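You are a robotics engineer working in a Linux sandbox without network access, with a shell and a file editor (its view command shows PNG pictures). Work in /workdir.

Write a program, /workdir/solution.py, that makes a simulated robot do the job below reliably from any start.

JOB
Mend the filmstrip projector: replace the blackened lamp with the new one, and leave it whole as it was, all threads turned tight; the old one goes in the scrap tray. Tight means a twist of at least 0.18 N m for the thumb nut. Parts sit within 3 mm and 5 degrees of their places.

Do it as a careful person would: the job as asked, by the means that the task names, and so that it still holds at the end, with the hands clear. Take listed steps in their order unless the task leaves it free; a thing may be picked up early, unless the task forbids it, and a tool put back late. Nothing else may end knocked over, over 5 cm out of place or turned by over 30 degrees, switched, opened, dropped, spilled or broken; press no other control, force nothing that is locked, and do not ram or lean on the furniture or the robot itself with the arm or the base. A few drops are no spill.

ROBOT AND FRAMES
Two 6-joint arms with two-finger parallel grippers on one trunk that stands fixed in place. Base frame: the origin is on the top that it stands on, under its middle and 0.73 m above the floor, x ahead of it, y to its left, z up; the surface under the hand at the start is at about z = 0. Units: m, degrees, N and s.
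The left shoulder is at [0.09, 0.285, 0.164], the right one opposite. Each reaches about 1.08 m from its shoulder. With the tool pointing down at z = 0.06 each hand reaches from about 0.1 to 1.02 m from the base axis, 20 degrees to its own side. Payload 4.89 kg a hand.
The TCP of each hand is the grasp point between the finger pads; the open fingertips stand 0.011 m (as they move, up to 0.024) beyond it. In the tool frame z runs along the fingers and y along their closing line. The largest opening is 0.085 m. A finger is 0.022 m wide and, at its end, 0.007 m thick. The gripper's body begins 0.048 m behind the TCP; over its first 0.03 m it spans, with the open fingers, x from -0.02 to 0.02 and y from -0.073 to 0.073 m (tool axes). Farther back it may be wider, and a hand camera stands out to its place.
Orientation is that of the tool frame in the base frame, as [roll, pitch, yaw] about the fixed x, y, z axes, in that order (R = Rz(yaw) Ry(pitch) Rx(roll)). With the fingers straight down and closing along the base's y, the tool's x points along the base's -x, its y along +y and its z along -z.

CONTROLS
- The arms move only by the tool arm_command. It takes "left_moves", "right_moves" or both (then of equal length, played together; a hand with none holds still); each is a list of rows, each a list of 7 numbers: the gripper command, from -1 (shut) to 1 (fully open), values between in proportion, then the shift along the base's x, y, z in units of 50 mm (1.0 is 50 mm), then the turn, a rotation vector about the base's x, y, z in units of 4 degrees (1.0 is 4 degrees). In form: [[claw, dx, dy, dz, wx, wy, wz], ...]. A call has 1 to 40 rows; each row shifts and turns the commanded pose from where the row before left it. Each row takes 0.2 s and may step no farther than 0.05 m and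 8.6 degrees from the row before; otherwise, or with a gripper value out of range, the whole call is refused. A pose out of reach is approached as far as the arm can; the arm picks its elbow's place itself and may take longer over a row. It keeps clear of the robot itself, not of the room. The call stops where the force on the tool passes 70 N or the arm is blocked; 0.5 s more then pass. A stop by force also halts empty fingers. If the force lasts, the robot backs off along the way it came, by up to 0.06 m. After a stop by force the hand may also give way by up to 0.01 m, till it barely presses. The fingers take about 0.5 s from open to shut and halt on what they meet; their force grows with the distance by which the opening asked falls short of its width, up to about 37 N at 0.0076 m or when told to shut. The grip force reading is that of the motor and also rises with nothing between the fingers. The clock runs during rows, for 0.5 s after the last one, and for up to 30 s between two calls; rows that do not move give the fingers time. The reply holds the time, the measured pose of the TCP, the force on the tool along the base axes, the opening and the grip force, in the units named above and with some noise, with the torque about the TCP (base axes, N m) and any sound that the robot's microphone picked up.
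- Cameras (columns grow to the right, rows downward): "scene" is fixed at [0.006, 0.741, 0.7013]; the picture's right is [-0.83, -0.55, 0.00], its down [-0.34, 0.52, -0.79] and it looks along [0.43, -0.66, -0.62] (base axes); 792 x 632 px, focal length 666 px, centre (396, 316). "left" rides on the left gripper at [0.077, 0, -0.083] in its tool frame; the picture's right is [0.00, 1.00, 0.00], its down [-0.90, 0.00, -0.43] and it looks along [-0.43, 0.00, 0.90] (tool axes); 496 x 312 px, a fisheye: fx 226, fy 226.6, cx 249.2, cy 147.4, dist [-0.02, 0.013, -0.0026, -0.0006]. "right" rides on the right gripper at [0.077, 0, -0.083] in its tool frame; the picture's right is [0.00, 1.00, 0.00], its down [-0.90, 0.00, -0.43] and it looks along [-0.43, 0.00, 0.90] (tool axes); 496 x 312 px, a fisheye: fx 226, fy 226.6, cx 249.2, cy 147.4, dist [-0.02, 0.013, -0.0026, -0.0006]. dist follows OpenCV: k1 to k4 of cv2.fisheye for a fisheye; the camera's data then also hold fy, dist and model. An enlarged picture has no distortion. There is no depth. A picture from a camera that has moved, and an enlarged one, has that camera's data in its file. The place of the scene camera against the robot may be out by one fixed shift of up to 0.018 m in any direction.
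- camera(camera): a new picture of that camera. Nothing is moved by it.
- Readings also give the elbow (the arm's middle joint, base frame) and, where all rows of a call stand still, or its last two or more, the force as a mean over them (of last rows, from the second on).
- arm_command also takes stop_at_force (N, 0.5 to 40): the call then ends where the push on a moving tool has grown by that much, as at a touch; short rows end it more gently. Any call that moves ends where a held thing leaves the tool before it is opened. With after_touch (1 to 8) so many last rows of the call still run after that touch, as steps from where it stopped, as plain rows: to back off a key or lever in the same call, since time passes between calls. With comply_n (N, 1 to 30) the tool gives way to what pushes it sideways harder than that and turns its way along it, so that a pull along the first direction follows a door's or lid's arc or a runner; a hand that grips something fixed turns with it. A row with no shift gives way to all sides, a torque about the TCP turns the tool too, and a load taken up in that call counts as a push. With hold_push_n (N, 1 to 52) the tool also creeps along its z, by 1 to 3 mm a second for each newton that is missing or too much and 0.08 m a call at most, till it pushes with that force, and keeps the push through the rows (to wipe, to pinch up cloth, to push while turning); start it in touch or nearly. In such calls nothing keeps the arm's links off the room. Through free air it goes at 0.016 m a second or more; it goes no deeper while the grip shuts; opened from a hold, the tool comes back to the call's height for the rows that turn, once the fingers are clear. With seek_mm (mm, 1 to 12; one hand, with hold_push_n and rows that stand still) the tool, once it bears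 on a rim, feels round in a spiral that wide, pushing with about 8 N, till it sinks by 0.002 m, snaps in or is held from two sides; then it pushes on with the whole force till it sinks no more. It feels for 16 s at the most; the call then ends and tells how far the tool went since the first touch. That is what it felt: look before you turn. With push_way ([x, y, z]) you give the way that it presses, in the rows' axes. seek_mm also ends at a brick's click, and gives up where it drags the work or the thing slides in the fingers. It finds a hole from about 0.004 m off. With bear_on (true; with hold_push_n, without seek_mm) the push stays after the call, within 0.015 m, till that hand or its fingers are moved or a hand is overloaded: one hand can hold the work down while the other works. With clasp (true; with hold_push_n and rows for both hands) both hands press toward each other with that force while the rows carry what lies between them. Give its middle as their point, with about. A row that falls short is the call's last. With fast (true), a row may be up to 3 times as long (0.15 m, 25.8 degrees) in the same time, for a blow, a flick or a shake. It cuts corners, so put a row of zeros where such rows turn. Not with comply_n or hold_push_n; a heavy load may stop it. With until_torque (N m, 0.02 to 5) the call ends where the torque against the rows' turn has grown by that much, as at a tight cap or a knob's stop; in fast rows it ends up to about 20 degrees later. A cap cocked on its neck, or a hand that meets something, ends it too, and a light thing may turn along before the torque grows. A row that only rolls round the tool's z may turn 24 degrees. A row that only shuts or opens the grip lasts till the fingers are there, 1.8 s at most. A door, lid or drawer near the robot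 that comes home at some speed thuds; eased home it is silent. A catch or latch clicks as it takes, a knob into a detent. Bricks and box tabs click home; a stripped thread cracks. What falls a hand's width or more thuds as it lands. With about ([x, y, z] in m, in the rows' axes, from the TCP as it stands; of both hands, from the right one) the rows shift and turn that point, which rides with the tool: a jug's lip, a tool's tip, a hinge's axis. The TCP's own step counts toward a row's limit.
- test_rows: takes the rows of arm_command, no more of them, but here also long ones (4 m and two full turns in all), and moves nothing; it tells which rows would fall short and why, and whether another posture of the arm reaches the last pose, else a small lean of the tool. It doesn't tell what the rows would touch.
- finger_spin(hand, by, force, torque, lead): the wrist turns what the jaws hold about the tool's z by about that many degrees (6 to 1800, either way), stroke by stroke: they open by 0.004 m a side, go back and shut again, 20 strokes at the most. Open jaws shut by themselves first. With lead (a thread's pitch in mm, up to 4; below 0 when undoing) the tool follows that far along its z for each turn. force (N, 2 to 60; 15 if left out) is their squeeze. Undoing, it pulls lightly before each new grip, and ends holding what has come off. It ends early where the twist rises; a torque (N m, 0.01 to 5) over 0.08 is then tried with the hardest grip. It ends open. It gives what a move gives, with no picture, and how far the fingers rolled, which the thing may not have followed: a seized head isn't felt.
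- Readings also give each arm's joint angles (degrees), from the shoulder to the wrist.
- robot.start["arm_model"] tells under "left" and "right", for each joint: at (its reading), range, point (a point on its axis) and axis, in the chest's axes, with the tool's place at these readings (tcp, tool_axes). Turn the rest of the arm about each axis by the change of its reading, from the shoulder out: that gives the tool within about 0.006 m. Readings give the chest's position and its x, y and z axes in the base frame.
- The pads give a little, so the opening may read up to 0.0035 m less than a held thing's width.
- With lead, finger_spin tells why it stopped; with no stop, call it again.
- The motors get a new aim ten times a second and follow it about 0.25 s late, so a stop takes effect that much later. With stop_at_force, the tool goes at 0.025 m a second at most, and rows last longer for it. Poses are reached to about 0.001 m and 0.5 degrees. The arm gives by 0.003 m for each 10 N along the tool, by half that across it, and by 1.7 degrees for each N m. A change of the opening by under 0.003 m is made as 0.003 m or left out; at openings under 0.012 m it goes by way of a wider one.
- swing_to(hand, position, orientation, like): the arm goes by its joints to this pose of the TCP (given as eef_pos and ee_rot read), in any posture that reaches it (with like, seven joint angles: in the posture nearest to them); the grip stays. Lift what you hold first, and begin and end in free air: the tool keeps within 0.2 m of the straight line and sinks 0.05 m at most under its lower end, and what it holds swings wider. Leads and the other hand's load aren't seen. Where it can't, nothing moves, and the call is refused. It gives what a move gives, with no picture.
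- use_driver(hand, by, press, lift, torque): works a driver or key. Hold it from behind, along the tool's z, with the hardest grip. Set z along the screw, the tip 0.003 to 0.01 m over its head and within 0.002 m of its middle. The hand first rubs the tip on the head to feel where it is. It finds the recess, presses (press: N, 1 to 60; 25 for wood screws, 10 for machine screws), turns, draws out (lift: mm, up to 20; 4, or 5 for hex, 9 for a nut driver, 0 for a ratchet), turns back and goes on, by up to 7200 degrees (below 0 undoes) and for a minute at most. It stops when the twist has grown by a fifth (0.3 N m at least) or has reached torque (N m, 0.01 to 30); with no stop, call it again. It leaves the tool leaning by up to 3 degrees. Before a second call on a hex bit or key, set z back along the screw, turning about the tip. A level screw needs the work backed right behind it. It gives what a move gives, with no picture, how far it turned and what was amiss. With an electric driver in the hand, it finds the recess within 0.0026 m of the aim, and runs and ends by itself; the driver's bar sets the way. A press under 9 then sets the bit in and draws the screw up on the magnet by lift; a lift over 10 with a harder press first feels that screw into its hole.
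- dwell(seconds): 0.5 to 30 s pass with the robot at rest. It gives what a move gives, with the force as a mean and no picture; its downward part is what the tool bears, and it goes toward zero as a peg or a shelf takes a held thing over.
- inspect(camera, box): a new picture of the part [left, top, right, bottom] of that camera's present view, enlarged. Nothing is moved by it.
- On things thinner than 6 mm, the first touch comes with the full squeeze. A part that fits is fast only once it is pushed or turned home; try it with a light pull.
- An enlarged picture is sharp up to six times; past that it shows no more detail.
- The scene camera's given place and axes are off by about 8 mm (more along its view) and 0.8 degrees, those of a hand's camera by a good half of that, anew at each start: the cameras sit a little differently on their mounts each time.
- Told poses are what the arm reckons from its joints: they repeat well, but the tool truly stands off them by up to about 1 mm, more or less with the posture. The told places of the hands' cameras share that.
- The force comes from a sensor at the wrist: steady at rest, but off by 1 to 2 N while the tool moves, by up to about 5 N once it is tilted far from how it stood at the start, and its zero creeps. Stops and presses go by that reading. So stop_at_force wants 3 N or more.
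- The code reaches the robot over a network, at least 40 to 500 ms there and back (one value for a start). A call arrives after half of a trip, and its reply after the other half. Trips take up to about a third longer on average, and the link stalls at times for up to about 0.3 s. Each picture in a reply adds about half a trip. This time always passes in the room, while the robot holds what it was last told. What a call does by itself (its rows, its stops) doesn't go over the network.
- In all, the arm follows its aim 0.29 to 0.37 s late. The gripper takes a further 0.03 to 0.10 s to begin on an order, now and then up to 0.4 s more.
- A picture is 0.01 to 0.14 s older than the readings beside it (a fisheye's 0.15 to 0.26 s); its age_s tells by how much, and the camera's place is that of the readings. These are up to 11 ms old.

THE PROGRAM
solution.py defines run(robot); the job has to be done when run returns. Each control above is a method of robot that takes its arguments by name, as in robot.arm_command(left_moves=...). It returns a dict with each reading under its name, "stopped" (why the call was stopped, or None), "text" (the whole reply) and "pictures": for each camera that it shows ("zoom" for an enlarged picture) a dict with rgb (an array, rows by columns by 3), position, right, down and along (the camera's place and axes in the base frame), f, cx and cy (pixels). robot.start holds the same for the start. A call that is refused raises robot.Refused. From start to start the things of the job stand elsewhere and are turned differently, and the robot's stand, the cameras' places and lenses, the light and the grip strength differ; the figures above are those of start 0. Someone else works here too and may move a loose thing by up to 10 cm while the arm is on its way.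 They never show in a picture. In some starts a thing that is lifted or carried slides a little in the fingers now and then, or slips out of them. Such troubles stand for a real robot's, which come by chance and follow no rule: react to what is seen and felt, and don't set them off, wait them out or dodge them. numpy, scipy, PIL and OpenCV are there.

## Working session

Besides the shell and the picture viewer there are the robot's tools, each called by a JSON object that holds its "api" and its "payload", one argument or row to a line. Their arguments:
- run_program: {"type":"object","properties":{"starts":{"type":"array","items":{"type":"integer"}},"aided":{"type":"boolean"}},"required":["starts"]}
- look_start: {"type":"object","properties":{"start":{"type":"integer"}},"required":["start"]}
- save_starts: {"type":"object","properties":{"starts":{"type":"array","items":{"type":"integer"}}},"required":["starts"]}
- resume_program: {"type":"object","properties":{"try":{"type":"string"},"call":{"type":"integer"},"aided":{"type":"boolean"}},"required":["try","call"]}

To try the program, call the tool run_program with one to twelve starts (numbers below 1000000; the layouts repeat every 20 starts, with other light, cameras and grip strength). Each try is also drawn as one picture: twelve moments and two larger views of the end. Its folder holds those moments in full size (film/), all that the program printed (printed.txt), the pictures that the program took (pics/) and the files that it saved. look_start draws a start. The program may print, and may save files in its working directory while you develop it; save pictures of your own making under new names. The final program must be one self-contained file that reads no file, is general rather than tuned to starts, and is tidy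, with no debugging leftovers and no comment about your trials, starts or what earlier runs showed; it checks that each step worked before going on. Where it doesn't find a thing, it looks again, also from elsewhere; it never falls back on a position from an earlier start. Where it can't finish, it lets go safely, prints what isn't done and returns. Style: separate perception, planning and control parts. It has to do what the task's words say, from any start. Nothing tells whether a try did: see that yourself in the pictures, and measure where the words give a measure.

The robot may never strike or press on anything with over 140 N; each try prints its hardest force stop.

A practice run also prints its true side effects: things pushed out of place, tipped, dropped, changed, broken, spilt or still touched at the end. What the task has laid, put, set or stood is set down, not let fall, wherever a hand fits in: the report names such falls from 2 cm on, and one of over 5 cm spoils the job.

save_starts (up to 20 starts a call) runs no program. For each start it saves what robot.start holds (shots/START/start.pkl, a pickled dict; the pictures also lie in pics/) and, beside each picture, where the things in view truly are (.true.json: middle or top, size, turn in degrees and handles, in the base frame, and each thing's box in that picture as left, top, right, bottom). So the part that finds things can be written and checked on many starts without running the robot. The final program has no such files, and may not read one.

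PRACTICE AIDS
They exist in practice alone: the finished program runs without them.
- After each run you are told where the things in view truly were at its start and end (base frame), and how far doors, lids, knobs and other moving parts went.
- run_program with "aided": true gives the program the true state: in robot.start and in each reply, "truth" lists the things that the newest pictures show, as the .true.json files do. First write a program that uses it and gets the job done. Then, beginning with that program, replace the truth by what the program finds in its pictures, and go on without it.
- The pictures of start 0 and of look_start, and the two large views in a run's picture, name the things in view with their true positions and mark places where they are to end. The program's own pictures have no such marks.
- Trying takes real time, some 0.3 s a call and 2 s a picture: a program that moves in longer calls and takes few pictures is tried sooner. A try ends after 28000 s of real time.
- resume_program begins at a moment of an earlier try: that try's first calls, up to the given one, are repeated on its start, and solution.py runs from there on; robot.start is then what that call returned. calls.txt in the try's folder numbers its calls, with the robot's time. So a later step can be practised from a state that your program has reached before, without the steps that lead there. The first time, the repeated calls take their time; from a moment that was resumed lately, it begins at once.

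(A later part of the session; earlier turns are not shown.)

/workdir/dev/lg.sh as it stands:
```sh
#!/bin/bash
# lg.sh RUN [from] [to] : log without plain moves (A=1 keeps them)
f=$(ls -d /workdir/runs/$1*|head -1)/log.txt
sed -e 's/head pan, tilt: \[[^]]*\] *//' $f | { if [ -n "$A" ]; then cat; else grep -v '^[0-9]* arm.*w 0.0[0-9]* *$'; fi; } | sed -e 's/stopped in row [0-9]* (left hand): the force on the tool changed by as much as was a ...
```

{"api": "run_program", "payload": {
  "starts": [0,1,4,5,6,7,8,9,10,11,12,13],
  "aided": true
}}

```text
start 0: the program ran to its end; ended at 1403 s after 514 calls; force stops 0; side effects: none; picture: runs/021_start0/film.png
truly, at the start (base frame, m): filmstrip projector middle [0.33, 0.065, 0.075], turned -90.0 degrees; lamp hood middle [0.33, 0.12, 0.082], turned -90.0 degrees; new lamp middle [0.183, -0.203, 0.013], turned 166.0 degrees; thumb nut middle [0.288, 0.12, 0.141], turned -90.0 degrees; thumb nut middle [0.372, 0.12, 0.141], turned -90.0 degrees; scrap tray top [0.42, -0.152, 0.004], turned -117.0 degrees; projector leaflet middle [0.556, 0.167, 0.133], turned -94.0 degrees; scrap tray middle [0.42, -0.152, 0.011], turned -117.0 degrees; lamp holder middle [0.268, -0.16, 0.011], turned -83.0 degrees
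truly, at the end (base frame, m): filmstrip projector middle [0.329, 0.065, 0.075], turned -90.0 degrees; lamp hood middle [0.329, 0.121, 0.082], turned -90.0 degrees; thumb nut middle [0.287, 0.12, 0.141], turned -122.0 degrees; thumb nut middle [0.371, 0.121, 0.141], turned -108.0 degrees; blackened lamp middle [0.423, -0.154, 0.035], turned -90.0 degrees; scrap tray top [0.42, -0.152, 0.004], turned -117.0 degrees; projector leaflet middle [0.556, 0.167, 0.133], turned -94.0 degrees; scrap tray middle [0.42, -0.152, 0.011], turned -117.0 degrees; lamp holder middle [0.268, -0.16, 0.011], turned -83.0 degrees
Trying to fit the clamp bar: the clamp bar could not be seen in place.
The lamp is replaced and the projector is whole again.

start 1: the program ran to its end; ended at 1528 s after 494 calls; force stops 0; side effects: none; picture: runs/021_start1/film.png
truly, at the start (base frame, m): filmstrip projector middle [0.33, 0.065, 0.075], turned -90.0 degrees; lamp hood middle [0.33, 0.12, 0.082], turned -90.0 degrees; new lamp middle [0.325, -0.218, 0.023], turned 70.0 degrees; thumb nut middle [0.288, 0.12, 0.141], turned -90.0 degrees; thumb nut middle [0.372, 0.12, 0.141], turned -90.0 degrees; scrap tray top [0.458, -0.215, 0.004], turned -72.0 degrees; projector leaflet middle [0.567, 0.131, 0.133], turned -86.0 degrees; scrap tray middle [0.458, -0.215, 0.011], turned -72.0 degrees
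truly, at the end (base frame, m): filmstrip projector middle [0.329, 0.067, 0.075], turned -90.0 degrees; lamp hood middle [0.328, 0.122, 0.082], turned -90.0 degrees; thumb nut middle [0.287, 0.122, 0.141], turned -74.0 degrees; thumb nut middle [0.371, 0.123, 0.141], turned 48.0 degrees; blackened lamp middle [0.46, -0.213, 0.035], turned -90.0 degrees; scrap tray top [0.458, -0.215, 0.004], turned -72.0 degrees; projector leaflet middle [0.567, 0.131, 0.133], turned -86.0 degrees; lamp holder middle [0.304, -0.192, 0.011], turned -110.0 degrees; scrap tray middle [0.458, -0.215, 0.011], turned -72.0 degrees
Trying to fit the clamp bar: the clamp bar could not be seen in place.
Trying to fit the clamp bar: the hand did not get to its goal: None.
The lamp is replaced and the projector is whole again.

start 4: the program ran to its end; ended at 1507 s after 508 calls; force stops 0; side effects: none; picture: runs/021_start4/film.png
truly, at the start (base frame, m): filmstrip projector middle [0.33, 0.065, 0.075], turned -90.0 degrees; lamp hood middle [0.33, 0.12, 0.082], turned -90.0 degrees; new lamp middle [0.236, -0.184, 0.015], turned -132.0 degrees; thumb nut middle [0.288, 0.12, 0.141], turned -90.0 degrees; thumb nut middle [0.372, 0.12, 0.141], turned -90.0 degrees; scrap tray top [0.418, -0.198, 0.004], turned -89.0 degrees; projector leaflet middle [0.598, 0.039, 0.133], turned -91.0 degrees; scrap tray middle [0.418, -0.198, 0.011], turned -89.0 degrees; lamp holder middle [0.302, -0.198, 0.011], turned -69.0 degrees
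truly, at the end (base frame, m): filmstrip projector middle [0.328, 0.066, 0.075], turned -89.0 degrees; lamp hood middle [0.327, 0.121, 0.082], turned -89.0 degrees; thumb nut middle [0.286, 0.12, 0.141], turned 177.0 degrees; thumb nut middle [0.37, 0.121, 0.141], turned -38.0 degrees; blackened lamp middle [0.421, -0.197, 0.035], turned -90.0 degrees; scrap tray top [0.418, -0.198, 0.004], turned -89.0 degrees; projector leaflet middle [0.598, 0.039, 0.133], turned -91.0 degrees; scrap tray middle [0.418, -0.198, 0.011], turned -89.0 degrees; lamp holder middle [0.302, -0.198, 0.011], turned -69.0 degrees
Trying to take the first nut off: the projector and the first nut could not be seen in place.
Trying to screw the second nut tight: the second nut could not be seen in place.
The lamp is replaced and the projector is whole again.

start 5: the program ran to its end; ended at 1087 s after 259 calls; force stops 0; side effects: none; picture: runs/021_start5/film.png
truly, at the start (base frame, m): filmstrip projector middle [0.33, 0.065, 0.075], turned -90.0 degrees; lamp hood middle [0.33, 0.12, 0.082], turned -90.0 degrees; new lamp middle [0.252, -0.188, 0.023], turned 113.0 degrees; thumb nut middle [0.288, 0.12, 0.141], turned -90.0 degrees; thumb nut middle [0.372, 0.12, 0.141], turned -90.0 degrees; scrap tray top [0.392, -0.207, 0.004], turned -101.0 degrees; projector leaflet middle [0.559, 0.129, 0.133], turned -97.0 degrees; scrap tray middle [0.392, -0.207, 0.011], turned -101.0 degrees; lamp holder middle [0.27, -0.161, 0.011], turned -93.0 degrees
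truly, at the end (base frame, m): filmstrip projector middle [0.328, 0.065, 0.075], turned -89.0 degrees; lamp hood middle [0.326, 0.12, 0.082], turned -89.0 degrees; new lamp middle [0.168, -0.144, 0.031], turned 94.0 degrees; thumb nut middle [0.284, 0.12, 0.147], turned 29.0 degrees; thumb nut middle [0.368, 0.121, 0.141], turned -89.0 degrees; scrap tray top [0.392, -0.207, 0.004], turned -101.0 degrees; projector leaflet middle [0.559, 0.129, 0.133], turned -97.0 degrees; lamp holder middle [0.27, -0.161, 0.011], turned -93.0 degrees; scrap tray middle [0.392, -0.207, 0.011], turned -101.0 degrees
Trying to take the first nut off: the projector and the first nut could not be seen in place.
Trying to take the first nut off: the projector and the first nut could not be seen in place.
Trying to take the first nut off: the projector and the first nut could not be seen in place.
Trying to take the first nut off: the projector and the first nut could not be seen in place.
Trying to take the first nut off: the projector and the first nut could not be seen in place.
Not done: take the first nut off; take the second nut off; take the hood off; take the clamp bar off; take the chimney off; put the old lamp in the scrap tray; fit the new lamp; fit the chimney; fit the clamp bar; fit the hood; screw the first nut tight; screw the second nut tight; check the work

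start 6: the program ran to its end; ended at 227 s after 229 calls; force stops 0; side effects: none; picture: runs/021_start6/film.png
truly, at the start (base frame, m): filmstrip projector middle [0.33, 0.065, 0.075], turned -90.0 degrees; lamp hood middle [0.33, 0.12, 0.082], turned -90.0 degrees; new lamp middle [0.225, -0.22, 0.015], turned -124.0 degrees; thumb nut middle [0.288, 0.12, 0.141], turned -90.0 degrees; thumb nut middle [0.372, 0.12, 0.141], turned -90.0 degrees; scrap tray top [0.439, -0.163, 0.004], turned -77.0 degrees; projector leaflet middle [0.561, 0.155, 0.133], turned -85.0 degrees; scrap tray middle [0.439, -0.163, 0.011], turned -77.0 degrees; lamp holder middle [0.286, -0.206, 0.011], turned -101.0 degrees
truly, at the end (base frame, m): filmstrip projector middle [0.33, 0.065, 0.075], turned -90.0 degrees; lamp hood middle [0.33, 0.12, 0.082], turned -90.0 degrees; new lamp middle [0.215, -0.112, 0.012], turned -120.0 degrees; thumb nut middle [0.288, 0.12, 0.141], turned -90.0 degrees; thumb nut middle [0.372, 0.12, 0.141], turned -90.0 degrees; scrap tray top [0.439, -0.163, 0.004], turned -77.0 degrees; projector leaflet middle [0.561, 0.155, 0.133], turned -85.0 degrees; scrap tray middle [0.439, -0.163, 0.011], turned -77.0 degrees; lamp holder middle [0.286, -0.206, 0.011], turned -101.0 degrees
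Trying to stand the new lamp up: the new lamp could not be seen in place.
Trying to stand the new lamp up: the new lamp could not be seen in place.
Trying to stand the new lamp up: the new lamp could not be seen in place.
Trying to stand the new lamp up: the new lamp could not be seen in place.
Trying to stand the new lamp up: the new lamp could not be seen in place.
Not done: stand the new lamp up; take the first nut off; take the second nut off; take the hood off; take the clamp bar off; take the chimney off; put the old lamp in the scrap tray; fit the new lamp; fit the chimney; fit the clamp bar; fit the hood; screw the first nut tight; screw the second nut tight; check the work

start 7: the program ran to its end; ended at 96 s after 74 calls; force stops 0; side effects: none; picture: runs/021_start7/film.png
truly, at the start (base frame, m): filmstrip projector middle [0.33, 0.065, 0.075], turned -90.0 degrees; lamp hood middle [0.33, 0.12, 0.082], turned -90.0 degrees; new lamp middle [0.369, -0.212, 0.012], turned 145.0 degrees; thumb nut middle [0.288, 0.12, 0.141], turned -90.0 degrees; thumb nut middle [0.372, 0.12, 0.141], turned -90.0 degrees; scrap tray top [0.438, -0.202, 0.004], turned -115.0 degrees; projector leaflet middle [0.555, 0.16, 0.133], turned -91.0 degrees; scrap tray middle [0.438, -0.202, 0.011], turned -115.0 degrees
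truly, at the end (base frame, m): filmstrip projector middle [0.33, 0.065, 0.075], turned -90.0 degrees; lamp hood middle [0.33, 0.12, 0.082], turned -90.0 degrees; new lamp middle [0.369, -0.212, 0.012], turned 145.0 degrees; thumb nut middle [0.288, 0.12, 0.141], turned -90.0 degrees; thumb nut middle [0.372, 0.12, 0.141], turned -90.0 degrees; scrap tray top [0.438, -0.202, 0.004], turned -115.0 degrees; projector leaflet middle [0.555, 0.16, 0.133], turned -91.0 degrees; scrap tray middle [0.438, -0.202, 0.011], turned -115.0 degrees; lamp holder middle [0.277, -0.194, 0.011], turned -110.0 degrees
Trying to stand the new lamp up: no grip on the new lamp is free and within reach.
Trying to stand the new lamp up: no grip on the new lamp is free and within reach.
Trying to stand the new lamp up: no grip on the new lamp is free and within reach.
Trying to stand the new lamp up: no grip on the new lamp is free and within reach.
Trying to stand the new lamp up: no grip on the new lamp is free and within reach.
Not done: stand the new lamp up; take the first nut off; take the second nut off; take the hood off; take the clamp bar off; take the chimney off; put the old lamp in the scrap tray; fit the new lamp; fit the chimney; fit the clamp bar; fit the hood; screw the first nut tight; screw the second nut tight; check the work

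start 8: the program ran to its end; ended at 122 s after 95 calls; force stops 0; side effects: none; picture: runs/021_start8/film.png
truly, at the start (base frame, m): filmstrip projector middle [0.33, 0.065, 0.075], turned -90.0 degrees; lamp hood middle [0.33, 0.12, 0.082], turned -90.0 degrees; new lamp middle [0.317, -0.152, 0.022], turned -144.0 degrees; thumb nut middle [0.288, 0.12, 0.141], turned -90.0 degrees; thumb nut middle [0.372, 0.12, 0.141], turned -90.0 degrees; scrap tray top [0.431, -0.226, 0.004], turned -90.0 degrees; projector leaflet middle [0.563, 0.108, 0.133], turned -91.0 degrees; scrap tray middle [0.431, -0.226, 0.011], turned -90.0 degrees
truly, at the end (base frame, m): filmstrip projector middle [0.33, 0.065, 0.075], turned -90.0 degrees; lamp hood middle [0.33, 0.12, 0.082], turned -90.0 degrees; new lamp middle [0.411, -0.133, 0.013], turned -11.0 degrees; thumb nut middle [0.288, 0.12, 0.141], turned -90.0 degrees; thumb nut middle [0.372, 0.12, 0.141], turned -90.0 degrees; scrap tray top [0.431, -0.226, 0.004], turned -90.0 degrees; lamp holder middle [0.281, -0.184, 0.011], turned -91.0 degrees; scrap tray middle [0.431, -0.226, 0.011], turned -90.0 degrees; yellow shirt middle [0.317, -0.379, 0.024], its own corners (two of the hem, then the upper outer ends) [[0.221, -0.366, 0.005], [0.403, -0.291, 0.003], [0.36, -0.354, 0.008], [0.323, -0.434, 0.003]], the middle of its top edge [0.293, -0.313, 0.001], 20% lying open; projector leaflet middle [0.563, 0.108, 0.133], turned -91.0 degrees
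Trying to stand the new lamp up: the new lamp could not be seen in place.
Trying to stand the new lamp up: no way leads there.
Trying to stand the new lamp up: no way leads there.
Trying to stand the new lamp up: no way leads there.
Trying to stand the new lamp up: no way leads there.
While stopping: no way leads there.
Not done: stand the new lamp up; take the first nut off; take the second nut off; take the hood off; take the clamp bar off; take the chimney off; put the old lamp in the scrap tray; fit the new lamp; fit the chimney; fit the clamp bar; fit the hood; screw the first nut tight; screw the second nut tight; check the work

start 9: the program ran to its end; ended at 1290 s after 432 calls; force stops 0; side effects: none; picture: runs/021_start9/film.png
truly, at the start (base frame, m): filmstrip projector middle [0.33, 0.065, 0.075], turned -90.0 degrees; lamp hood middle [0.33, 0.12, 0.082], turned -90.0 degrees; new lamp middle [0.321, -0.161, 0.023], turned -37.0 degrees; thumb nut middle [0.288, 0.12, 0.141], turned -90.0 degrees; thumb nut middle [0.372, 0.12, 0.141], turned -90.0 degrees; scrap tray top [0.453, -0.178, 0.004], turned -69.0 degrees; scrap tray middle [0.453, -0.178, 0.011], turned -69.0 degrees; projector leaflet middle [0.556, 0.127, 0.133], turned -93.0 degrees; checked cloth middle [0.329, 0.577, 0.022], its own corners [[0.297, 0.488, 0.001], [0.413, 0.552, 0.001], [0.427, 0.58, 0.001], [0.192, 0.629, 0.001]], 28% lying open; lamp holder middle [0.292, -0.186, 0.011], turned -77.0 degrees
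truly, at the end (base frame, m): filmstrip projector middle [0.329, 0.065, 0.075], turned -90.0 degrees; lamp hood middle [0.329, 0.12, 0.082], turned -89.0 degrees; thumb nut middle [0.287, 0.12, 0.141], turned -78.0 degrees; thumb nut middle [0.371, 0.121, 0.141], turned 76.0 degrees; blackened lamp middle [0.455, -0.177, 0.035], turned -90.0 degrees; scrap tray top [0.453, -0.178, 0.004], turned -69.0 degrees; projector leaflet middle [0.556, 0.127, 0.133], turned -93.0 degrees; scrap tray middle [0.453, -0.178, 0.011], turned -69.0 degrees; lamp holder middle [0.292, -0.186, 0.011], turned -77.0 degrees
The lamp is replaced and the projector is whole again.

start 10: the program ran to its end; ended at 741 s after 321 calls; force stops 0; side effects: none; picture: runs/021_start10/film.png
truly, at the start (base frame, m): filmstrip projector middle [0.33, 0.065, 0.075], turned -90.0 degrees; lamp hood middle [0.33, 0.12, 0.082], turned -90.0 degrees; new lamp middle [0.282, -0.241, 0.012], turned -92.0 degrees; thumb nut middle [0.288, 0.12, 0.141], turned -90.0 degrees; thumb nut middle [0.372, 0.12, 0.141], turned -90.0 degrees; scrap tray top [0.409, -0.19, 0.004], turned -97.0 degrees; projector leaflet middle [0.56, 0.15, 0.133], turned -103.0 degrees; scrap tray middle [0.409, -0.19, 0.011], turned -97.0 degrees; lamp holder middle [0.266, -0.171, 0.011], turned -63.0 degrees
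truly, at the end (base frame, m): filmstrip projector middle [0.329, 0.065, 0.075], turned -90.0 degrees; lamp chimney middle [0.281, 0.224, 0.038], turned -90.0 degrees; brass clamp bar middle [0.344, 0.32, 0.009], turned -89.0 degrees; lamp hood middle [0.152, 0.144, 0.052], turned -90.0 degrees; new lamp middle [0.152, -0.192, 0.031], turned 104.0 degrees; thumb nut middle [0.215, 0.032, 0.007], turned -58.0 degrees; thumb nut middle [0.376, 0.208, 0.007], turned 1.0 degrees; blackened lamp middle [0.412, -0.191, 0.035], turned -90.0 degrees; scrap tray top [0.409, -0.19, 0.004], turned -97.0 degrees; projector leaflet middle [0.56, 0.15, 0.133], turned -103.0 degrees; scrap tray middle [0.409, -0.19, 0.011], turned -97.0 degrees; lamp holder middle [0.266, -0.171, 0.011], turned -63.0 degrees
Trying to fit the new lamp: no grip on the new lamp is free and within reach.
Trying to fit the new lamp: no grip on the new lamp is free and within reach.
Trying to fit the new lamp: no grip on the new lamp is free and within reach.
Trying to fit the new lamp: no grip on the new lamp is free and within reach.
Trying to fit the new lamp: no grip on the new lamp is free and within reach.
Not done: fit the new lamp; fit the chimney; fit the clamp bar; fit the hood; screw the first nut tight; screw the second nut tight; check the work

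start 11: the program ran to its end; ended at 1344 s after 488 calls; force stops 0; side effects: none; picture: runs/021_start11/film.png
truly, at the start (base frame, m): filmstrip projector middle [0.33, 0.065, 0.075], turned -90.0 degrees; lamp hood middle [0.33, 0.12, 0.082], turned -90.0 degrees; new lamp middle [0.329, -0.188, 0.022], turned 171.0 degrees; thumb nut middle [0.288, 0.12, 0.141], turned -90.0 degrees; thumb nut middle [0.372, 0.12, 0.141], turned -90.0 degrees; scrap tray top [0.423, -0.194, 0.004], turned -75.0 degrees; projector leaflet middle [0.581, 0.118, 0.133], turned -95.0 degrees; scrap tray middle [0.423, -0.194, 0.011], turned -75.0 degrees
truly, at the end (base frame, m): filmstrip projector middle [0.329, 0.068, 0.075], turned -90.0 degrees; lamp hood middle [0.329, 0.123, 0.082], turned -90.0 degrees; thumb nut middle [0.287, 0.122, 0.141], turned -123.0 degrees; thumb nut middle [0.371, 0.123, 0.141], turned -116.0 degrees; blackened lamp middle [0.425, -0.194, 0.035], turned -91.0 degrees; scrap tray top [0.423, -0.194, 0.004], turned -75.0 degrees; projector leaflet middle [0.581, 0.118, 0.133], turned -95.0 degrees; scrap tray middle [0.423, -0.194, 0.011], turned -75.0 degrees; lamp holder middle [0.29, -0.193, 0.011], turned -108.0 degrees
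Trying to screw the second nut tight: the projector and the second nut could not be seen in place.
Trying to screw the second nut tight: the projector and the second nut could not be seen in place.
The lamp is replaced and the projector is whole again.

start 12: the program ran to its end; ended at 1375 s after 485 calls; force stops 0; side effects: none; picture: runs/021_start12/film.png
truly, at the start (base frame, m): filmstrip projector middle [0.33, 0.065, 0.075], turned -90.0 degrees; lamp hood middle [0.33, 0.12, 0.082], turned -90.0 degrees; new lamp middle [0.279, -0.2, 0.023], turned 50.0 degrees; thumb nut middle [0.288, 0.12, 0.141], turned -90.0 degrees; thumb nut middle [0.372, 0.12, 0.141], turned -90.0 degrees; scrap tray top [0.446, -0.197, 0.004], turned -107.0 degrees; projector leaflet middle [0.575, 0.098, 0.133], turned -89.0 degrees; scrap tray middle [0.446, -0.197, 0.011], turned -107.0 degrees
truly, at the end (base frame, m): filmstrip projector middle [0.329, 0.065, 0.075], turned -89.0 degrees; lamp hood middle [0.328, 0.121, 0.082], turned -89.0 degrees; thumb nut middle [0.286, 0.12, 0.141], turned 101.0 degrees; thumb nut middle [0.37, 0.121, 0.141], turned -126.0 degrees; blackened lamp middle [0.448, -0.199, 0.035], turned -90.0 degrees; scrap tray top [0.446, -0.197, 0.004], turned -107.0 degrees; projector leaflet middle [0.575, 0.098, 0.133], turned -89.0 degrees; lamp holder middle [0.268, -0.165, 0.011], turned -115.0 degrees; scrap tray middle [0.446, -0.197, 0.011], turned -107.0 degrees
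Trying to take the hood off: the part slipped out of the fingers.
The lamp is replaced and the projector is whole again.

start 13: the program ran to its end; ended at 1298 s after 408 calls; force stops 0; side effects: none; picture: runs/021_start13/film.png
truly, at the start (base frame, m): filmstrip projector middle [0.33, 0.065, 0.075], turned -90.0 degrees; lamp hood middle [0.33, 0.12, 0.082], turned -90.0 degrees; new lamp middle [0.286, -0.163, 0.017], turned 76.0 degrees; thumb nut middle [0.288, 0.12, 0.141], turned -90.0 degrees; thumb nut middle [0.372, 0.12, 0.141], turned -90.0 degrees; scrap tray top [0.45, -0.205, 0.004], turned -118.0 degrees; scrap tray middle [0.45, -0.205, 0.011], turned -118.0 degrees; projector leaflet middle [0.6, 0.105, 0.133], turned -90.0 degrees
truly, at the end (base frame, m): filmstrip projector middle [0.327, 0.067, 0.075], turned -90.0 degrees; lamp hood middle [0.327, 0.121, 0.082], turned -90.0 degrees; thumb nut middle [0.285, 0.122, 0.141], turned 55.0 degrees; thumb nut middle [0.369, 0.122, 0.141], turned -126.0 degrees; blackened lamp middle [0.45, -0.207, 0.035], turned -90.0 degrees; scrap tray top [0.45, -0.205, 0.004], turned -118.0 degrees; projector leaflet middle [0.6, 0.105, 0.133], turned -90.0 degrees; scrap tray middle [0.45, -0.205, 0.011], turned -118.0 degrees; lamp holder middle [0.256, -0.214, 0.011], turned -106.0 degrees
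The lamp is replaced and the projector is whole again.
```

```bash
cd /workdir
for s in 4 5 11; do echo "--- $s"; dev/lg.sh 021_start$s | grep -B7 -A1 FAIL | head -32| sed -e 's/stopped: .*//' | cut -c1-170; done
```

```text
--- 4
   measure 134 first nut True sup 0.66 (287.7 120.3 136.7) yaw -0.2 tilt 0.0 moved [-0.2 -0.1 -0. ] ERR [-0.3  0.3  0.7] 30.0 tilt 0 0.1s
136 fin 285.9 l [0.2873,0.1202,0.1655] [-179.6,0.5,-59.7] F [-0.6,-0.2,0.4] w 0.0409 {'by': -1800,'force': 30,'lead': np.float64(-1.0)} fingers rolled: -720.0 strokes: 5
   measure 137 first nut True sup 0.66 (287.4 120.3 138.7) yaw 0.3 tilt 0.0 moved [-0.3 -0.   0. ] ERR [-0.6  0.3  0.7] 30.0 tilt 0 0.1s
139 fin 353.3 l [0.2872,0.1199,0.1676] [179.9,0.0,-59.9] F [0.0,-0.1,0.3] w 0.0409 {'by': -1800,'force': 30,'lead': np.float64(-1.0)} fingers rolled: -720.0 strokes: 5
   measure 140 first nut True sup 0.57 (287.4 119.8 140.8) yaw 4.5 tilt 0.0 moved [ 0.  -0.5 -0. ] ERR [ 0.4 -0.2  0.8] 30.0 tilt 0 0.1s
142 fin 410.8 l [0.2869,0.12,0.1685] [-179.9,0.0,149.2] F [0.2,-0.4,0.4] w 0.0409 {'by': -1800,'force': 30,'lead': np.float64(-1.0)} fingers rolled: -197.0 strokes: 6 
   measure 143 first nut False sup 0.32 (285.6 121.0 141.7) yaw 8.5 tilt 0.0 moved [-1.7  1.2 -0. ] ERR [-1.4  1.   1.7] 29.0 tilt 0 0.1s
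!! FAIL Lost the projector and the first nut could not be seen in place ['remove','unscrew','centre_on','locate']
   find projector True [(152,0,0.57)] ('(328.3 120.7 0.0) yaw 0.4 tilt 0.1','ERR [-0.3  0.6 -0.1] -90.0 tilt 0') 1.3s
--
435 fin 1218.5 l [0.286,0.1206,0.1604] [179.3,-0.1,1.2] F [1.2,0.1,0.8] w 0.0391 {'by': 1800,'force': 30,'lead': np.float64(1.0),'torque': 0.27} fingers rolled: 900.0 str
   measure 436 first nut True sup 0.57 (285.8 120.7 134.6) yaw 3.0 tilt 0.2 moved [0.2 0.3 0.1] ERR [-0.2  0.6  0.6] 16.0 tilt 0 0.1s
438 fin 1254.4 l [0.2855,0.1203,0.16] [179.8,0.1,159.9] F [0.8,0.2,0.5] w 0.0391 {'by': 1800,'force': 30,'lead': np.float64(1.0),'torque': 0.27} fingers rolled: 185.0 str
   measure 440 first nut True sup 0.58 (285.5 120.5 134.2) yaw 0.6 tilt 0.2 moved [-0.5  0.3 -0. ] ERR [-0.5  0.5  0.2] 177.0 tilt 0 0.2s
== 16 screw the second nut tight after call 440 cpu 39
   measure 446 second nut True sup 0.64 (376.3 207.6 0.1) yaw -88.8 tilt 0.2 moved [ 0.1 -0.3  0. ] ERR [-0.8 -0.4  0.1] -14.0 tilt 0 0.1s
448 arm 1269.4 l [0.377,0.2072,0.027] [179.8,0.1,90.3] F [1.2,0.4,0.7] w 0.0455 f6
!! FAIL Lost the second nut could not be seen in place ['fasten','start_nut','take_upright','take','hold']
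   find second nut True [(458,0,0.78),(458,90,0.2),(458,180,0.47)] ('(469.7 198.4 0.9) yaw 0.0 tilt 0.0','ERR [-0.3  0.4  0.9] -19.0 tilt 0') 0.2s
--- 5
   measure 131 first nut True sup 0.61 (286.5 119.5 139.9) yaw -8.5 tilt 0.0 moved [ 0.  -0.5  0. ] ERR [-0.5 -0.5 -0.1] 32.0 tilt 0 0.1s
133 fin 435.8 l [0.2864,0.1198,0.1671] [-179.6,-0.2,147.8] F [0.1,0.2,-0.6] w 0.0402 {'by': -1800,'force': 30,'lead': np.float64(-1.0)} fingers rolled: -122.0 strokes: 5 
   measure 134 first nut True sup 0.61 (286.3 119.5 140.3) yaw -8.5 tilt 0.0 moved [-0.1  0.  -0. ] ERR [-0.7 -0.4  0.3] 28.0 tilt 0 0.1s
136 fin 476.4 l [0.2861,0.1196,0.1673] [180.0,0.5,174.3] F [0.4,0.5,0.0] w 0.041 {'by': -1800,'force': 30,'lead': np.float64(-1.0)} fingers rolled: -167.0 strokes: 5 
   measure 137 first nut True sup 0.64 (285.8 119.6 140.4) yaw -7.5 tilt 0.0 moved [-0.6  0.  -0. ] ERR [-0.2 -0.4  0.4] 32.0 tilt 0 0.1s
139 fin 541.8 l [0.2858,0.1195,0.1688] [-179.9,0.2,149.4] F [0.7,0.2,-0.2] w 0.0402 {'by': -1800,'force': 30,'lead': np.float64(-1.0)} fingers rolled: -303.0 strokes: 8 
   measure 140 first nut False sup 0.24 (284.3 120.2 142.0) yaw -12.3 tilt 0.0 moved [-1.5  0.7 -0. ] ERR [-1.7  0.2  2. ] 28.0 tilt 0 0.1s
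!! FAIL Lost the projector and the first nut could not be seen in place ['remove','unscrew','centre_on','locate']
   find projector True [(149,0,0.66)] ('(326.7 120.6 -0.8) yaw 0.7 tilt 0.1','ERR [-1.6  0.5 -0.8] -89.0 tilt 0') 1.2s
--
162 arm 565.8 l [0.2851,0.1199,0.1673] [179.8,0.1,-179.8] F [0.2,0.3,0.2] w 0.0449 f6
163 fin 604.0 l [0.2855,0.1209,0.1681] [179.7,0.3,176.5] F [0.5,0.1,0.0] w 0.041 {'by': -1800,'force': 30,'lead': np.float64(-1.0)} fingers rolled: -137.0 strokes: 5 
   measure 164 first nut True sup 0.45 (284.5 119.6 141.3) yaw -0.8 tilt 0.3 moved [-0.9 -0.1 -0. ] ERR [-1.5 -0.5  1.3] 32.0 tilt 0 0.1s
166 fin 643.2 l [0.2847,0.1197,0.168] [180.0,0.0,150.1] F [-0.6,0.5,-0.2] w 0.041 {'by': -1800,'force': 30,'lead': np.float64(-1.0)} fingers rolled: -122.0 strokes: 5 
   measure 167 first nut True sup 0.49 (284.5 119.9 141.2) yaw 4.7 tilt 0.3 moved [ 0.   0.3 -0. ] ERR [-1.5 -0.2  1.2] 29.0 tilt 0 0.1s
169 fin 684.6 l [0.2852,0.1195,0.1687] [179.9,-0.1,176.4] F [0.5,-0.4,-0.1] w 0.041 {'by': -1800,'force': 30,'lead': np.float64(-1.0)} fingers rolled: -167.0 strokes: 5 
   measure 170 first nut False sup 0.36 (284.3 119.4 141.9) yaw -0.9 tilt 0.3 moved [-0.3 -0.5 -0. ] ERR [-0.7 -0.6  1.9] 32.0 tilt 0 0.1s
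!! FAIL Lost the projector and the first nut could not be seen in place ['remove','unscrew','centre_on','locate']
   find projector True [(179,0,0.66)] ('(326.0 120.5 -1.0) yaw 0.9 tilt 0.1','ERR [-1.   0.4 -1.1] -89.0 tilt 0') 1.2s
--
   measure 189 projector True sup 0.45 (327.8 119.4 -0.7) yaw 0.3 tilt 0.1 moved [ 1.2 -1.   0.1] ERR [ 0.2 -0.7 -0.8] -89.0 tilt 0 0.3s
   measure 190 first nut True sup 0.59 (284.7 119.3 140.7) yaw 4.4 tilt 0.2 moved [-1.2  0.3 -0. ] ERR [-0.2 -0.7  0.7] 32.0 tilt 0 0.1s
192 arm 708.4 l [0.2851,0.1193,0.1681] [-179.8,0.0,-179.8] F [0.4,-0.5,-0.3] w 0.0449 f6
193 fin 746.4 l [0.2851,0.1196,0.1684] [-179.9,0.2,176.3] F [0.6,-0.1,-0.2] w 0.041 {'by': -1800,'force': 30,'lead': np.float64(-1.0)} fingers rolled: -137.0 strokes: 5 
   measure 194 first nut True sup 0.40 (284.1 119.5 141.6) yaw 10.0 tilt 0.2 moved [-0.7  0.1 -0. ] ERR [-0.9 -0.5  1.6] 32.0 tilt 0 0.2s
196 fin 785.9 l [0.2846,0.1196,0.1686] [-179.9,-0.3,149.3] F [0.2,-0.3,0.6] w 0.0402 {'by': -1800,'force': 30,'lead': np.float64(-1.0)} fingers rolled: -122.0 strokes: 5 
   measure 197 first nut False sup 0.36 (283.9 120.0 141.8) yaw 14.7 tilt 0.2 moved [-0.2  0.5 -0. ] ERR [-1.1 -0.   1.8] 29.0 tilt 0 0.1s
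!! FAIL Lost the projector and the first nut could not be seen in place ['remove','unscrew','centre_on','locate']
   find projector True [(206,0,0.63)] ('(325.8 120.7 -0.6) yaw 1.0 tilt 0.1','ERR [-1.1  0.6 -0.7] -89.0 tilt 0') 1.2s
--
   measure 216 projector True sup 0.48 (325.9 120.6 -0.4) yaw 1.1 tilt 0.2 moved [-0.1 -0.1  0.1] ERR [-0.8  0.4 -0.5] -89.0 tilt 0 0.3s
   measure 217 first nut True sup 0.49 (284.1 119.5 140.9) yaw 5.3 tilt 0.2 moved [-0.2  0.  -0. ] ERR [-0.9 -0.5  0.9] 29.0 tilt 0 0.1s
--- 11
   load 418 second nut True sup 0.64 moved [-0.  0.  0.] [-0.   0.1 -0. ] ERR [ 1.3 -0.3  0.9] -94.0 tilt 1 0.1s
   measure 421 projector True sup 0.68 (329.5 123.7 0.7) yaw -0.3 tilt 0.4 moved [ 0.4 -0.1  0. ] ERR [0.3 0.2 0.3] -90.0 tilt 0 0.6s
   load 422 second nut True sup 0.64 moved [-0.   0.   0.1] [-0.  0. -0.] ERR [0.8 0.4 0.5] -94.0 tilt 1 0.1s
423 arm 1116.8 l [0.3716,0.1232,0.1833] [179.6,0.0,179.9] F [-0.1,0.3,0.1] w 0.0269 f5.0
425 arm 1120.0 l [0.3713,0.1229,0.167] [179.8,0.4,179.5] F [-0.1,0.4,1.7] w 0.0269 f5.0 TOUCH
426 fin 1186.0 l [0.3709,0.1231,0.1659] [179.9,-0.3,-0.5] F [-0.3,0.5,0.8] w 0.0408 {'by': 1800,'force': 30,'lead': np.float64(1.0),'torque': 0.27} fingers rolled: 1080.0
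   measure 427 second nut False sup 0.22 (373.0 123.2 139.8) yaw 6.1 tilt 0.5 moved [ 1.3  0.5 -0. ] ERR [1.9 0.1 2.8] -96.0 tilt 0 0.1s
!! FAIL Lost the projector and the second nut could not be seen in place ['fasten','centre_on','locate']
   find projector True [(436,0,0.63)] ('(329.8 122.7 -0.5) yaw -0.3 tilt 0.1','ERR [ 0.6 -0.4 -0.6] -90.0 tilt 0') 1.1s
   measure 439 projector True sup 0.70 (329.1 123.1 -0.4) yaw -0.1 tilt 0.1 moved [-0.7  0.5  0.1] ERR [ 0.1  0.1 -0.5] -90.0 tilt 0 0.7s
   finds_seated 440 second nut True [(0,0.74),(0,0.74),(0,0.74),(0,0.74),(0,0.24),(0,0.25)] ('(371.3 123.0 138.8) yaw -0.1 tilt 0.4','ERR [ 0.3 -0.1  1.8] -96.0 tilt 0') 
   measure 446 projector True sup 0.68 (329.1 123.1 -0.4) yaw -0.1 tilt 0.1 moved [-0.  -0.1  0. ] ERR [ 0.1 -0.  -0.5] -90.0 tilt 0 0.7s
   measure 447 second nut True sup 0.49 (371.1 122.9 138.8) yaw 3.6 tilt 0.4 moved [-0.2  0.  -0. ] ERR [ 0.2 -0.1  1.8] -96.0 tilt 0 0.1s
449 arm 1216.8 l [0.3711,0.1224,0.1659] [179.7,0.2,-179.9] F [-0.4,0.8,0.8] w 0.0449 f6
450 fin 1281.7 l [0.3712,0.1233,0.1624] [179.7,-0.4,-0.3] F [-0.1,0.7,0.6] w 0.0405 {'by': 1800,'force': 30,'lead': np.float64(1.0),'torque': 0.27} fingers rolled: 1080.0
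   measure 451 second nut False sup 0.34 (372.4 123.3 135.6) yaw 9.1 tilt 0.4 moved [ 1.2  0.4 -0. ] ERR [1.4 0.3 1.6] -99.0 tilt 0 0.1s
!! FAIL Lost the projector and the second nut could not be seen in place ['fasten','centre_on','locate']
   find projector True [(460,0,0.59)] ('(330.0 122.8 -0.4) yaw -0.3 tilt 0.1','ERR [ 0.7 -0.3 -0.5] -90.0 tilt 0') 1.2s
```

```bash
cd /workdir && for s in 4 5 0 9 11 13; do echo "--- $s"; grep "^[0-9]* fin" runs/021_start$s/log.txt | sed -e 's/head pan.*\]//' -e "s/{'by': \([-0-9]*\)[^}]*}/by \1/" -e 's/ l \[[^,]*,[^,]*, \([^]]*\)\] \[[^,]*,[^,]*, \([^]]*\)\] F \[[^]]*\]/ z \1 yaw \2/' | cut -c1-200 | head -13; done; grep -h "^[0-9]* fin" runs/021_start5/log.txt | sed -n 4p; grep -n "fin" runs/021_start5/calls.txt | head -5
```

```text
--- 4
133 fin 221.7 z 0.1635 yaw -59.5 w 0.0409 by -1800 fingers rolled: -840.0 strokes: 6
136 fin 285.9 z 0.1655 yaw -59.7 w 0.0409 by -1800 fingers rolled: -720.0 strokes: 5
139 fin 353.3 z 0.1676 yaw -59.9 w 0.0409 by -1800 fingers rolled: -720.0 strokes: 5
142 fin 410.8 z 0.1685 yaw 149.2 w 0.0409 by -1800 fingers rolled: -197.0 strokes: 6 stopped: it turns too hard, or the strokes slip, at about 0.48 N m
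166 fin 515.1 z 0.1677 yaw 85.8 w 0.0403 by -1800 fingers rolled: -444.0 strokes: 9
169 fin 526.5 z 0.1733 yaw -64.4 w 0.0261 by -1800 fingers rolled: -210.0 strokes: 2 stopped: it has come off its thread and is still held
191 fin 621.6 z 0.163 yaw -59.8 w 0.0409 by -1800 fingers rolled: -840.0 strokes: 6
194 fin 685.8 z 0.1647 yaw -49.8 w 0.0409 by -1800 fingers rolled: -730.0 strokes: 5
197 fin 751.3 z 0.1666 yaw -50.4 w 0.0409 by -1800 fingers rolled: -720.0 strokes: 5
200 fin 771.0 z 0.1715 yaw -50.5 w 0.0267 by -1800 fingers rolled: -180.0 strokes: 2 stopped: it has come off its thread and is still held
432 fin 1153.1 z 0.1626 yaw 1.4 w 0.0391 by 1800 fingers rolled: 1080.0 strokes: 7
435 fin 1218.5 z 0.1604 yaw 1.2 w 0.0391 by 1800 fingers rolled: 900.0 strokes: 6
438 fin 1254.4 z 0.16 yaw 159.9 w 0.0391 by 1800 fingers rolled: 185.0 strokes: 4 stopped: the twist at the wrist rose to the torque asked for
--- 5
121 fin 214.0 z 0.1624 yaw -60.6 w 0.041 by -1800 fingers rolled: -840.0 strokes: 6
124 fin 279.6 z 0.164 yaw -60.9 w 0.041 by -1800 fingers rolled: -720.0 strokes: 5
127 fin 346.1 z 0.1663 yaw -61.6 w 0.041 by -1800 fingers rolled: -720.0 strokes: 5
130 fin 396.0 z 0.1667 yaw 175.1 w 0.041 by -1800 fingers rolled: -197.0 strokes: 5 stopped: it turns too hard, or the strokes slip, at about 0.46 N m
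133 fin 435.8 z 0.1671 yaw 147.8 w 0.0402 by -1800 fingers rolled: -122.0 strokes: 5 stopped: it turns too hard, or the strokes slip, at about 0.46 N m
136 fin 476.4 z 0.1673 yaw 174.3 w 0.041 by -1800 fingers rolled: -167.0 strokes: 5 stopped: it turns too hard, or the strokes slip, at about 0.45 N m
139 fin 541.8 z 0.1688 yaw 149.4 w 0.0402 by -1800 fingers rolled: -303.0 strokes: 8 stopped: it turns too hard, or the strokes slip, at about 0.47 N m
163 fin 604.0 z 0.1681 yaw 176.5 w 0.041 by -1800 fingers rolled: -137.0 strokes: 5 stopped: it turns too hard, or the strokes slip, at about 0.46 N m
166 fin 643.2 z 0.168 yaw 150.1 w 0.041 by -1800 fingers rolled: -122.0 strokes: 5 stopped: it turns too hard, or the strokes slip, at about 0.45 N m
169 fin 684.6 z 0.1687 yaw 176.4 w 0.041 by -1800 fingers rolled: -167.0 strokes: 5 stopped: it turns too hard, or the strokes slip, at about 0.47 N m
193 fin 746.4 z 0.1684 yaw 176.3 w 0.041 by -1800 fingers rolled: -137.0 strokes: 5 stopped: it turns too hard, or the strokes slip, at about 0.47 N m
196 fin 785.9 z 0.1686 yaw 149.3 w 0.0402 by -1800 fingers rolled: -122.0 strokes: 5 stopped: it turns too hard, or the strokes slip, at about 0.46 N m
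220 fin 847.4 z 0.168 yaw 176.8 w 0.041 by -1800 fingers rolled: -137.0 strokes: 5 stopped: it turns too hard, or the strokes slip, at about 0.46 N m
--- 0
160 fin 249.3 z 0.1628 yaw -60.4 w 0.0407 by -1800 fingers rolled: -840.0 strokes: 6
163 fin 327.0 z 0.165 yaw -60.6 w 0.0407 by -1800 fingers rolled: -900.0 strokes: 6
166 fin 376.4 z 0.1719 yaw -60.6 w 0.0267 by -1800 fingers rolled: -540.0 strokes: 4 stopped: it has come off its thread and is still held
188 fin 484.9 z 0.1637 yaw -49.9 w 0.0407 by -1800 fingers rolled: -851.0 strokes: 7
191 fin 549.8 z 0.1653 yaw -50.0 w 0.0407 by -1800 fingers rolled: -720.0 strokes: 5
194 fin 611.1 z 0.1715 yaw -50.8 w 0.0267 by -1800 fingers rolled: -720.0 strokes: 5 stopped: it has come off its thread and is still held
462 fin 1085.2 z 0.1621 yaw 0.2 w 0.04 by 1800 fingers rolled: 1080.0 strokes: 7
465 fin 1150.4 z 0.1594 yaw -0.4 w 0.0392 by 1800 fingers rolled: 900.0 strokes: 6
468 fin 1186.5 z 0.1578 yaw 162.7 w 0.0388 by 1800 fingers rolled: 181.0 strokes: 4 stopped: the twist at the wrist rose to the torque asked for
494 fin 1290.7 z 0.1618 yaw 0.2 w 0.0405 by 1800 fingers rolled: 1080.0 strokes: 7
497 fin 1355.0 z 0.1592 yaw -0.1 w 0.04 by 1800 fingers rolled: 900.0 strokes: 6
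500 fin 1382.5 z 0.1584 yaw 57.9 w 0.0392 by 1800 fingers rolled: 129.0 strokes: 3 stopped: the twist at the wrist rose to the torque asked for
--- 9
115 fin 231.0 z 0.1629 yaw -60.3 w 0.0409 by -1800 fingers rolled: -841.0 strokes: 7
118 fin 307.4 z 0.1655 yaw -60.6 w 0.0409 by -1800 fingers rolled: -900.0 strokes: 6
121 fin 353.4 z 0.1718 yaw -60.9 w 0.0268 by -1800 fingers rolled: -540.0 strokes: 4 stopped: it has come off its thread and is still held
143 fin 454.0 z 0.1641 yaw -50.8 w 0.0409 by -1800 fingers rolled: -851.0 strokes: 7
146 fin 529.3 z 0.167 yaw -50.9 w 0.0409 by -1800 fingers rolled: -900.0 strokes: 6
149 fin 591.6 z 0.1736 yaw -50.9 w 0.0268 by -1800 fingers rolled: -720.0 strokes: 5 stopped: it has come off its thread and is still held
380 fin 976.4 z 0.1634 yaw -0.9 w 0.0409 by 1800 fingers rolled: 1080.0 strokes: 7
383 fin 1039.0 z 0.1599 yaw -1.0 w 0.0403 by 1800 fingers rolled: 900.0 strokes: 6
386 fin 1074.7 z 0.1583 yaw 146.5 w 0.04 by 1800 fingers rolled: 204.0 strokes: 4 stopped: the twist at the wrist rose to the torque asked for
412 fin 1172.8 z 0.1624 yaw -0.4 w 0.0403 by 1800 fingers rolled: 1080.0 strokes: 7
415 fin 1236.0 z 0.1606 yaw -0.6 w 0.0403 by 1800 fingers rolled: 900.0 strokes: 6
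418 fin 1272.2 z 0.1594 yaw 151.0 w 0.04 by 1800 fingers rolled: 194.0 strokes: 4 stopped: the twist at the wrist rose to the torque asked for
--- 11
124 fin 226.6 z 0.1632 yaw -60.8 w 0.0408 by -1800 fingers rolled: -840.0 strokes: 6
127 fin 292.1 z 0.1654 yaw -60.6 w 0.0408 by -1800 fingers rolled: -720.0 strokes: 5
130 fin 354.4 z 0.1723 yaw -60.4 w 0.0269 by -1800 fingers rolled: -720.0 strokes: 5 stopped: it has come off its thread and is still held
152 fin 450.7 z 0.1634 yaw -50.2 w 0.0408 by -1800 fingers rolled: -850.0 strokes: 6
155 fin 529.0 z 0.1661 yaw -50.4 w 0.0408 by -1800 fingers rolled: -900.0 strokes: 6
158 fin 577.4 z 0.1731 yaw -50.5 w 0.0269 by -1800 fingers rolled: -540.0 strokes: 4 stopped: it has come off its thread and is still held
394 fin 984.5 z 0.1635 yaw 0.1 w 0.0393 by 1800 fingers rolled: 1080.0 strokes: 7
397 fin 1048.9 z 0.1605 yaw -0.2 w 0.0393 by 1800 fingers rolled: 900.0 strokes: 6
400 fin 1084.8 z 0.1602 yaw 163.1 w 0.0393 by 1800 fingers rolled: 181.0 strokes: 4 stopped: the twist at the wrist rose to the torque asked for
426 fin 1186.0 z 0.1659 yaw -0.5 w 0.0408 by 1800 fingers rolled: 1080.0 strokes: 7
450 fin 1281.7 z 0.1624 yaw -0.3 w 0.0405 by 1800 fingers rolled: 1080.0 strokes: 7
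474 fin 1325.9 z 0.1625 yaw 168.5 w 0.0405 by 1800 fingers rolled: 9.0 strokes: 2 stopped: the twist at the wrist rose to the torque asked for
--- 13
81 fin 177.1 z 0.1626 yaw -60.4 w 0.0408 by -1800 fingers rolled: -840.0 strokes: 6
84 fin 251.7 z 0.1648 yaw -60.5 w 0.0408 by -1800 fingers rolled: -900.0 strokes: 6
87 fin 314.3 z 0.1715 yaw -60.9 w 0.0268 by -1800 fingers rolled: -720.0 strokes: 5 stopped: it has come off its thread and is still held
109 fin 410.1 z 0.1629 yaw -59.9 w 0.0408 by -1800 fingers rolled: -840.0 strokes: 6
112 fin 485.6 z 0.1657 yaw -49.8 w 0.0408 by -1800 fingers rolled: -910.0 strokes: 6
115 fin 531.5 z 0.1712 yaw -59.9 w 0.0268 by -1800 fingers rolled: -530.0 strokes: 4 stopped: it has come off its thread and is still held
356 fin 983.6 z 0.1605 yaw -0.4 w 0.0393 by 1800 fingers rolled: 1080.0 strokes: 7
359 fin 1045.9 z 0.1593 yaw -0.1 w 0.0393 by 1800 fingers rolled: 900.0 strokes: 6
362 fin 1081.3 z 0.158 yaw 158.8 w 0.0393 by 1800 fingers rolled: 182.0 strokes: 4 stopped: the twist at the wrist rose to the torque asked for
388 fin 1181.5 z 0.1629 yaw 0.6 w 0.0393 by 1800 fingers rolled: 1080.0 strokes: 7
391 fin 1244.8 z 0.1618 yaw 0.5 w 0.0393 by 1800 fingers rolled: 900.0 strokes: 6
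394 fin 1279.2 z 0.1607 yaw 158.0 w 0.0393 by 1800 fingers rolled: 182.0 strokes: 4 stopped: the twist at the wrist rose to the torque asked for
130 fin 396.0 l [0.2865, 0.1193, 0.1667] [179.7, 0.3, 175.1] F [0.7, 0.4, 0.1] w 0.041 {'by': -1800, 'force': 30, 'lead': np.float64(-1.0)} fingers rolled: -197.0 strokes: 5 stopped: it turns too hard, or the strokes slip, at about 0.46 N m
121:121 214.0 s finger_spin
124:124 279.6 s finger_spin
127:127 346.1 s finger_spin
130:130 396.0 s finger_spin
133:133 435.8 s finger_spin
```

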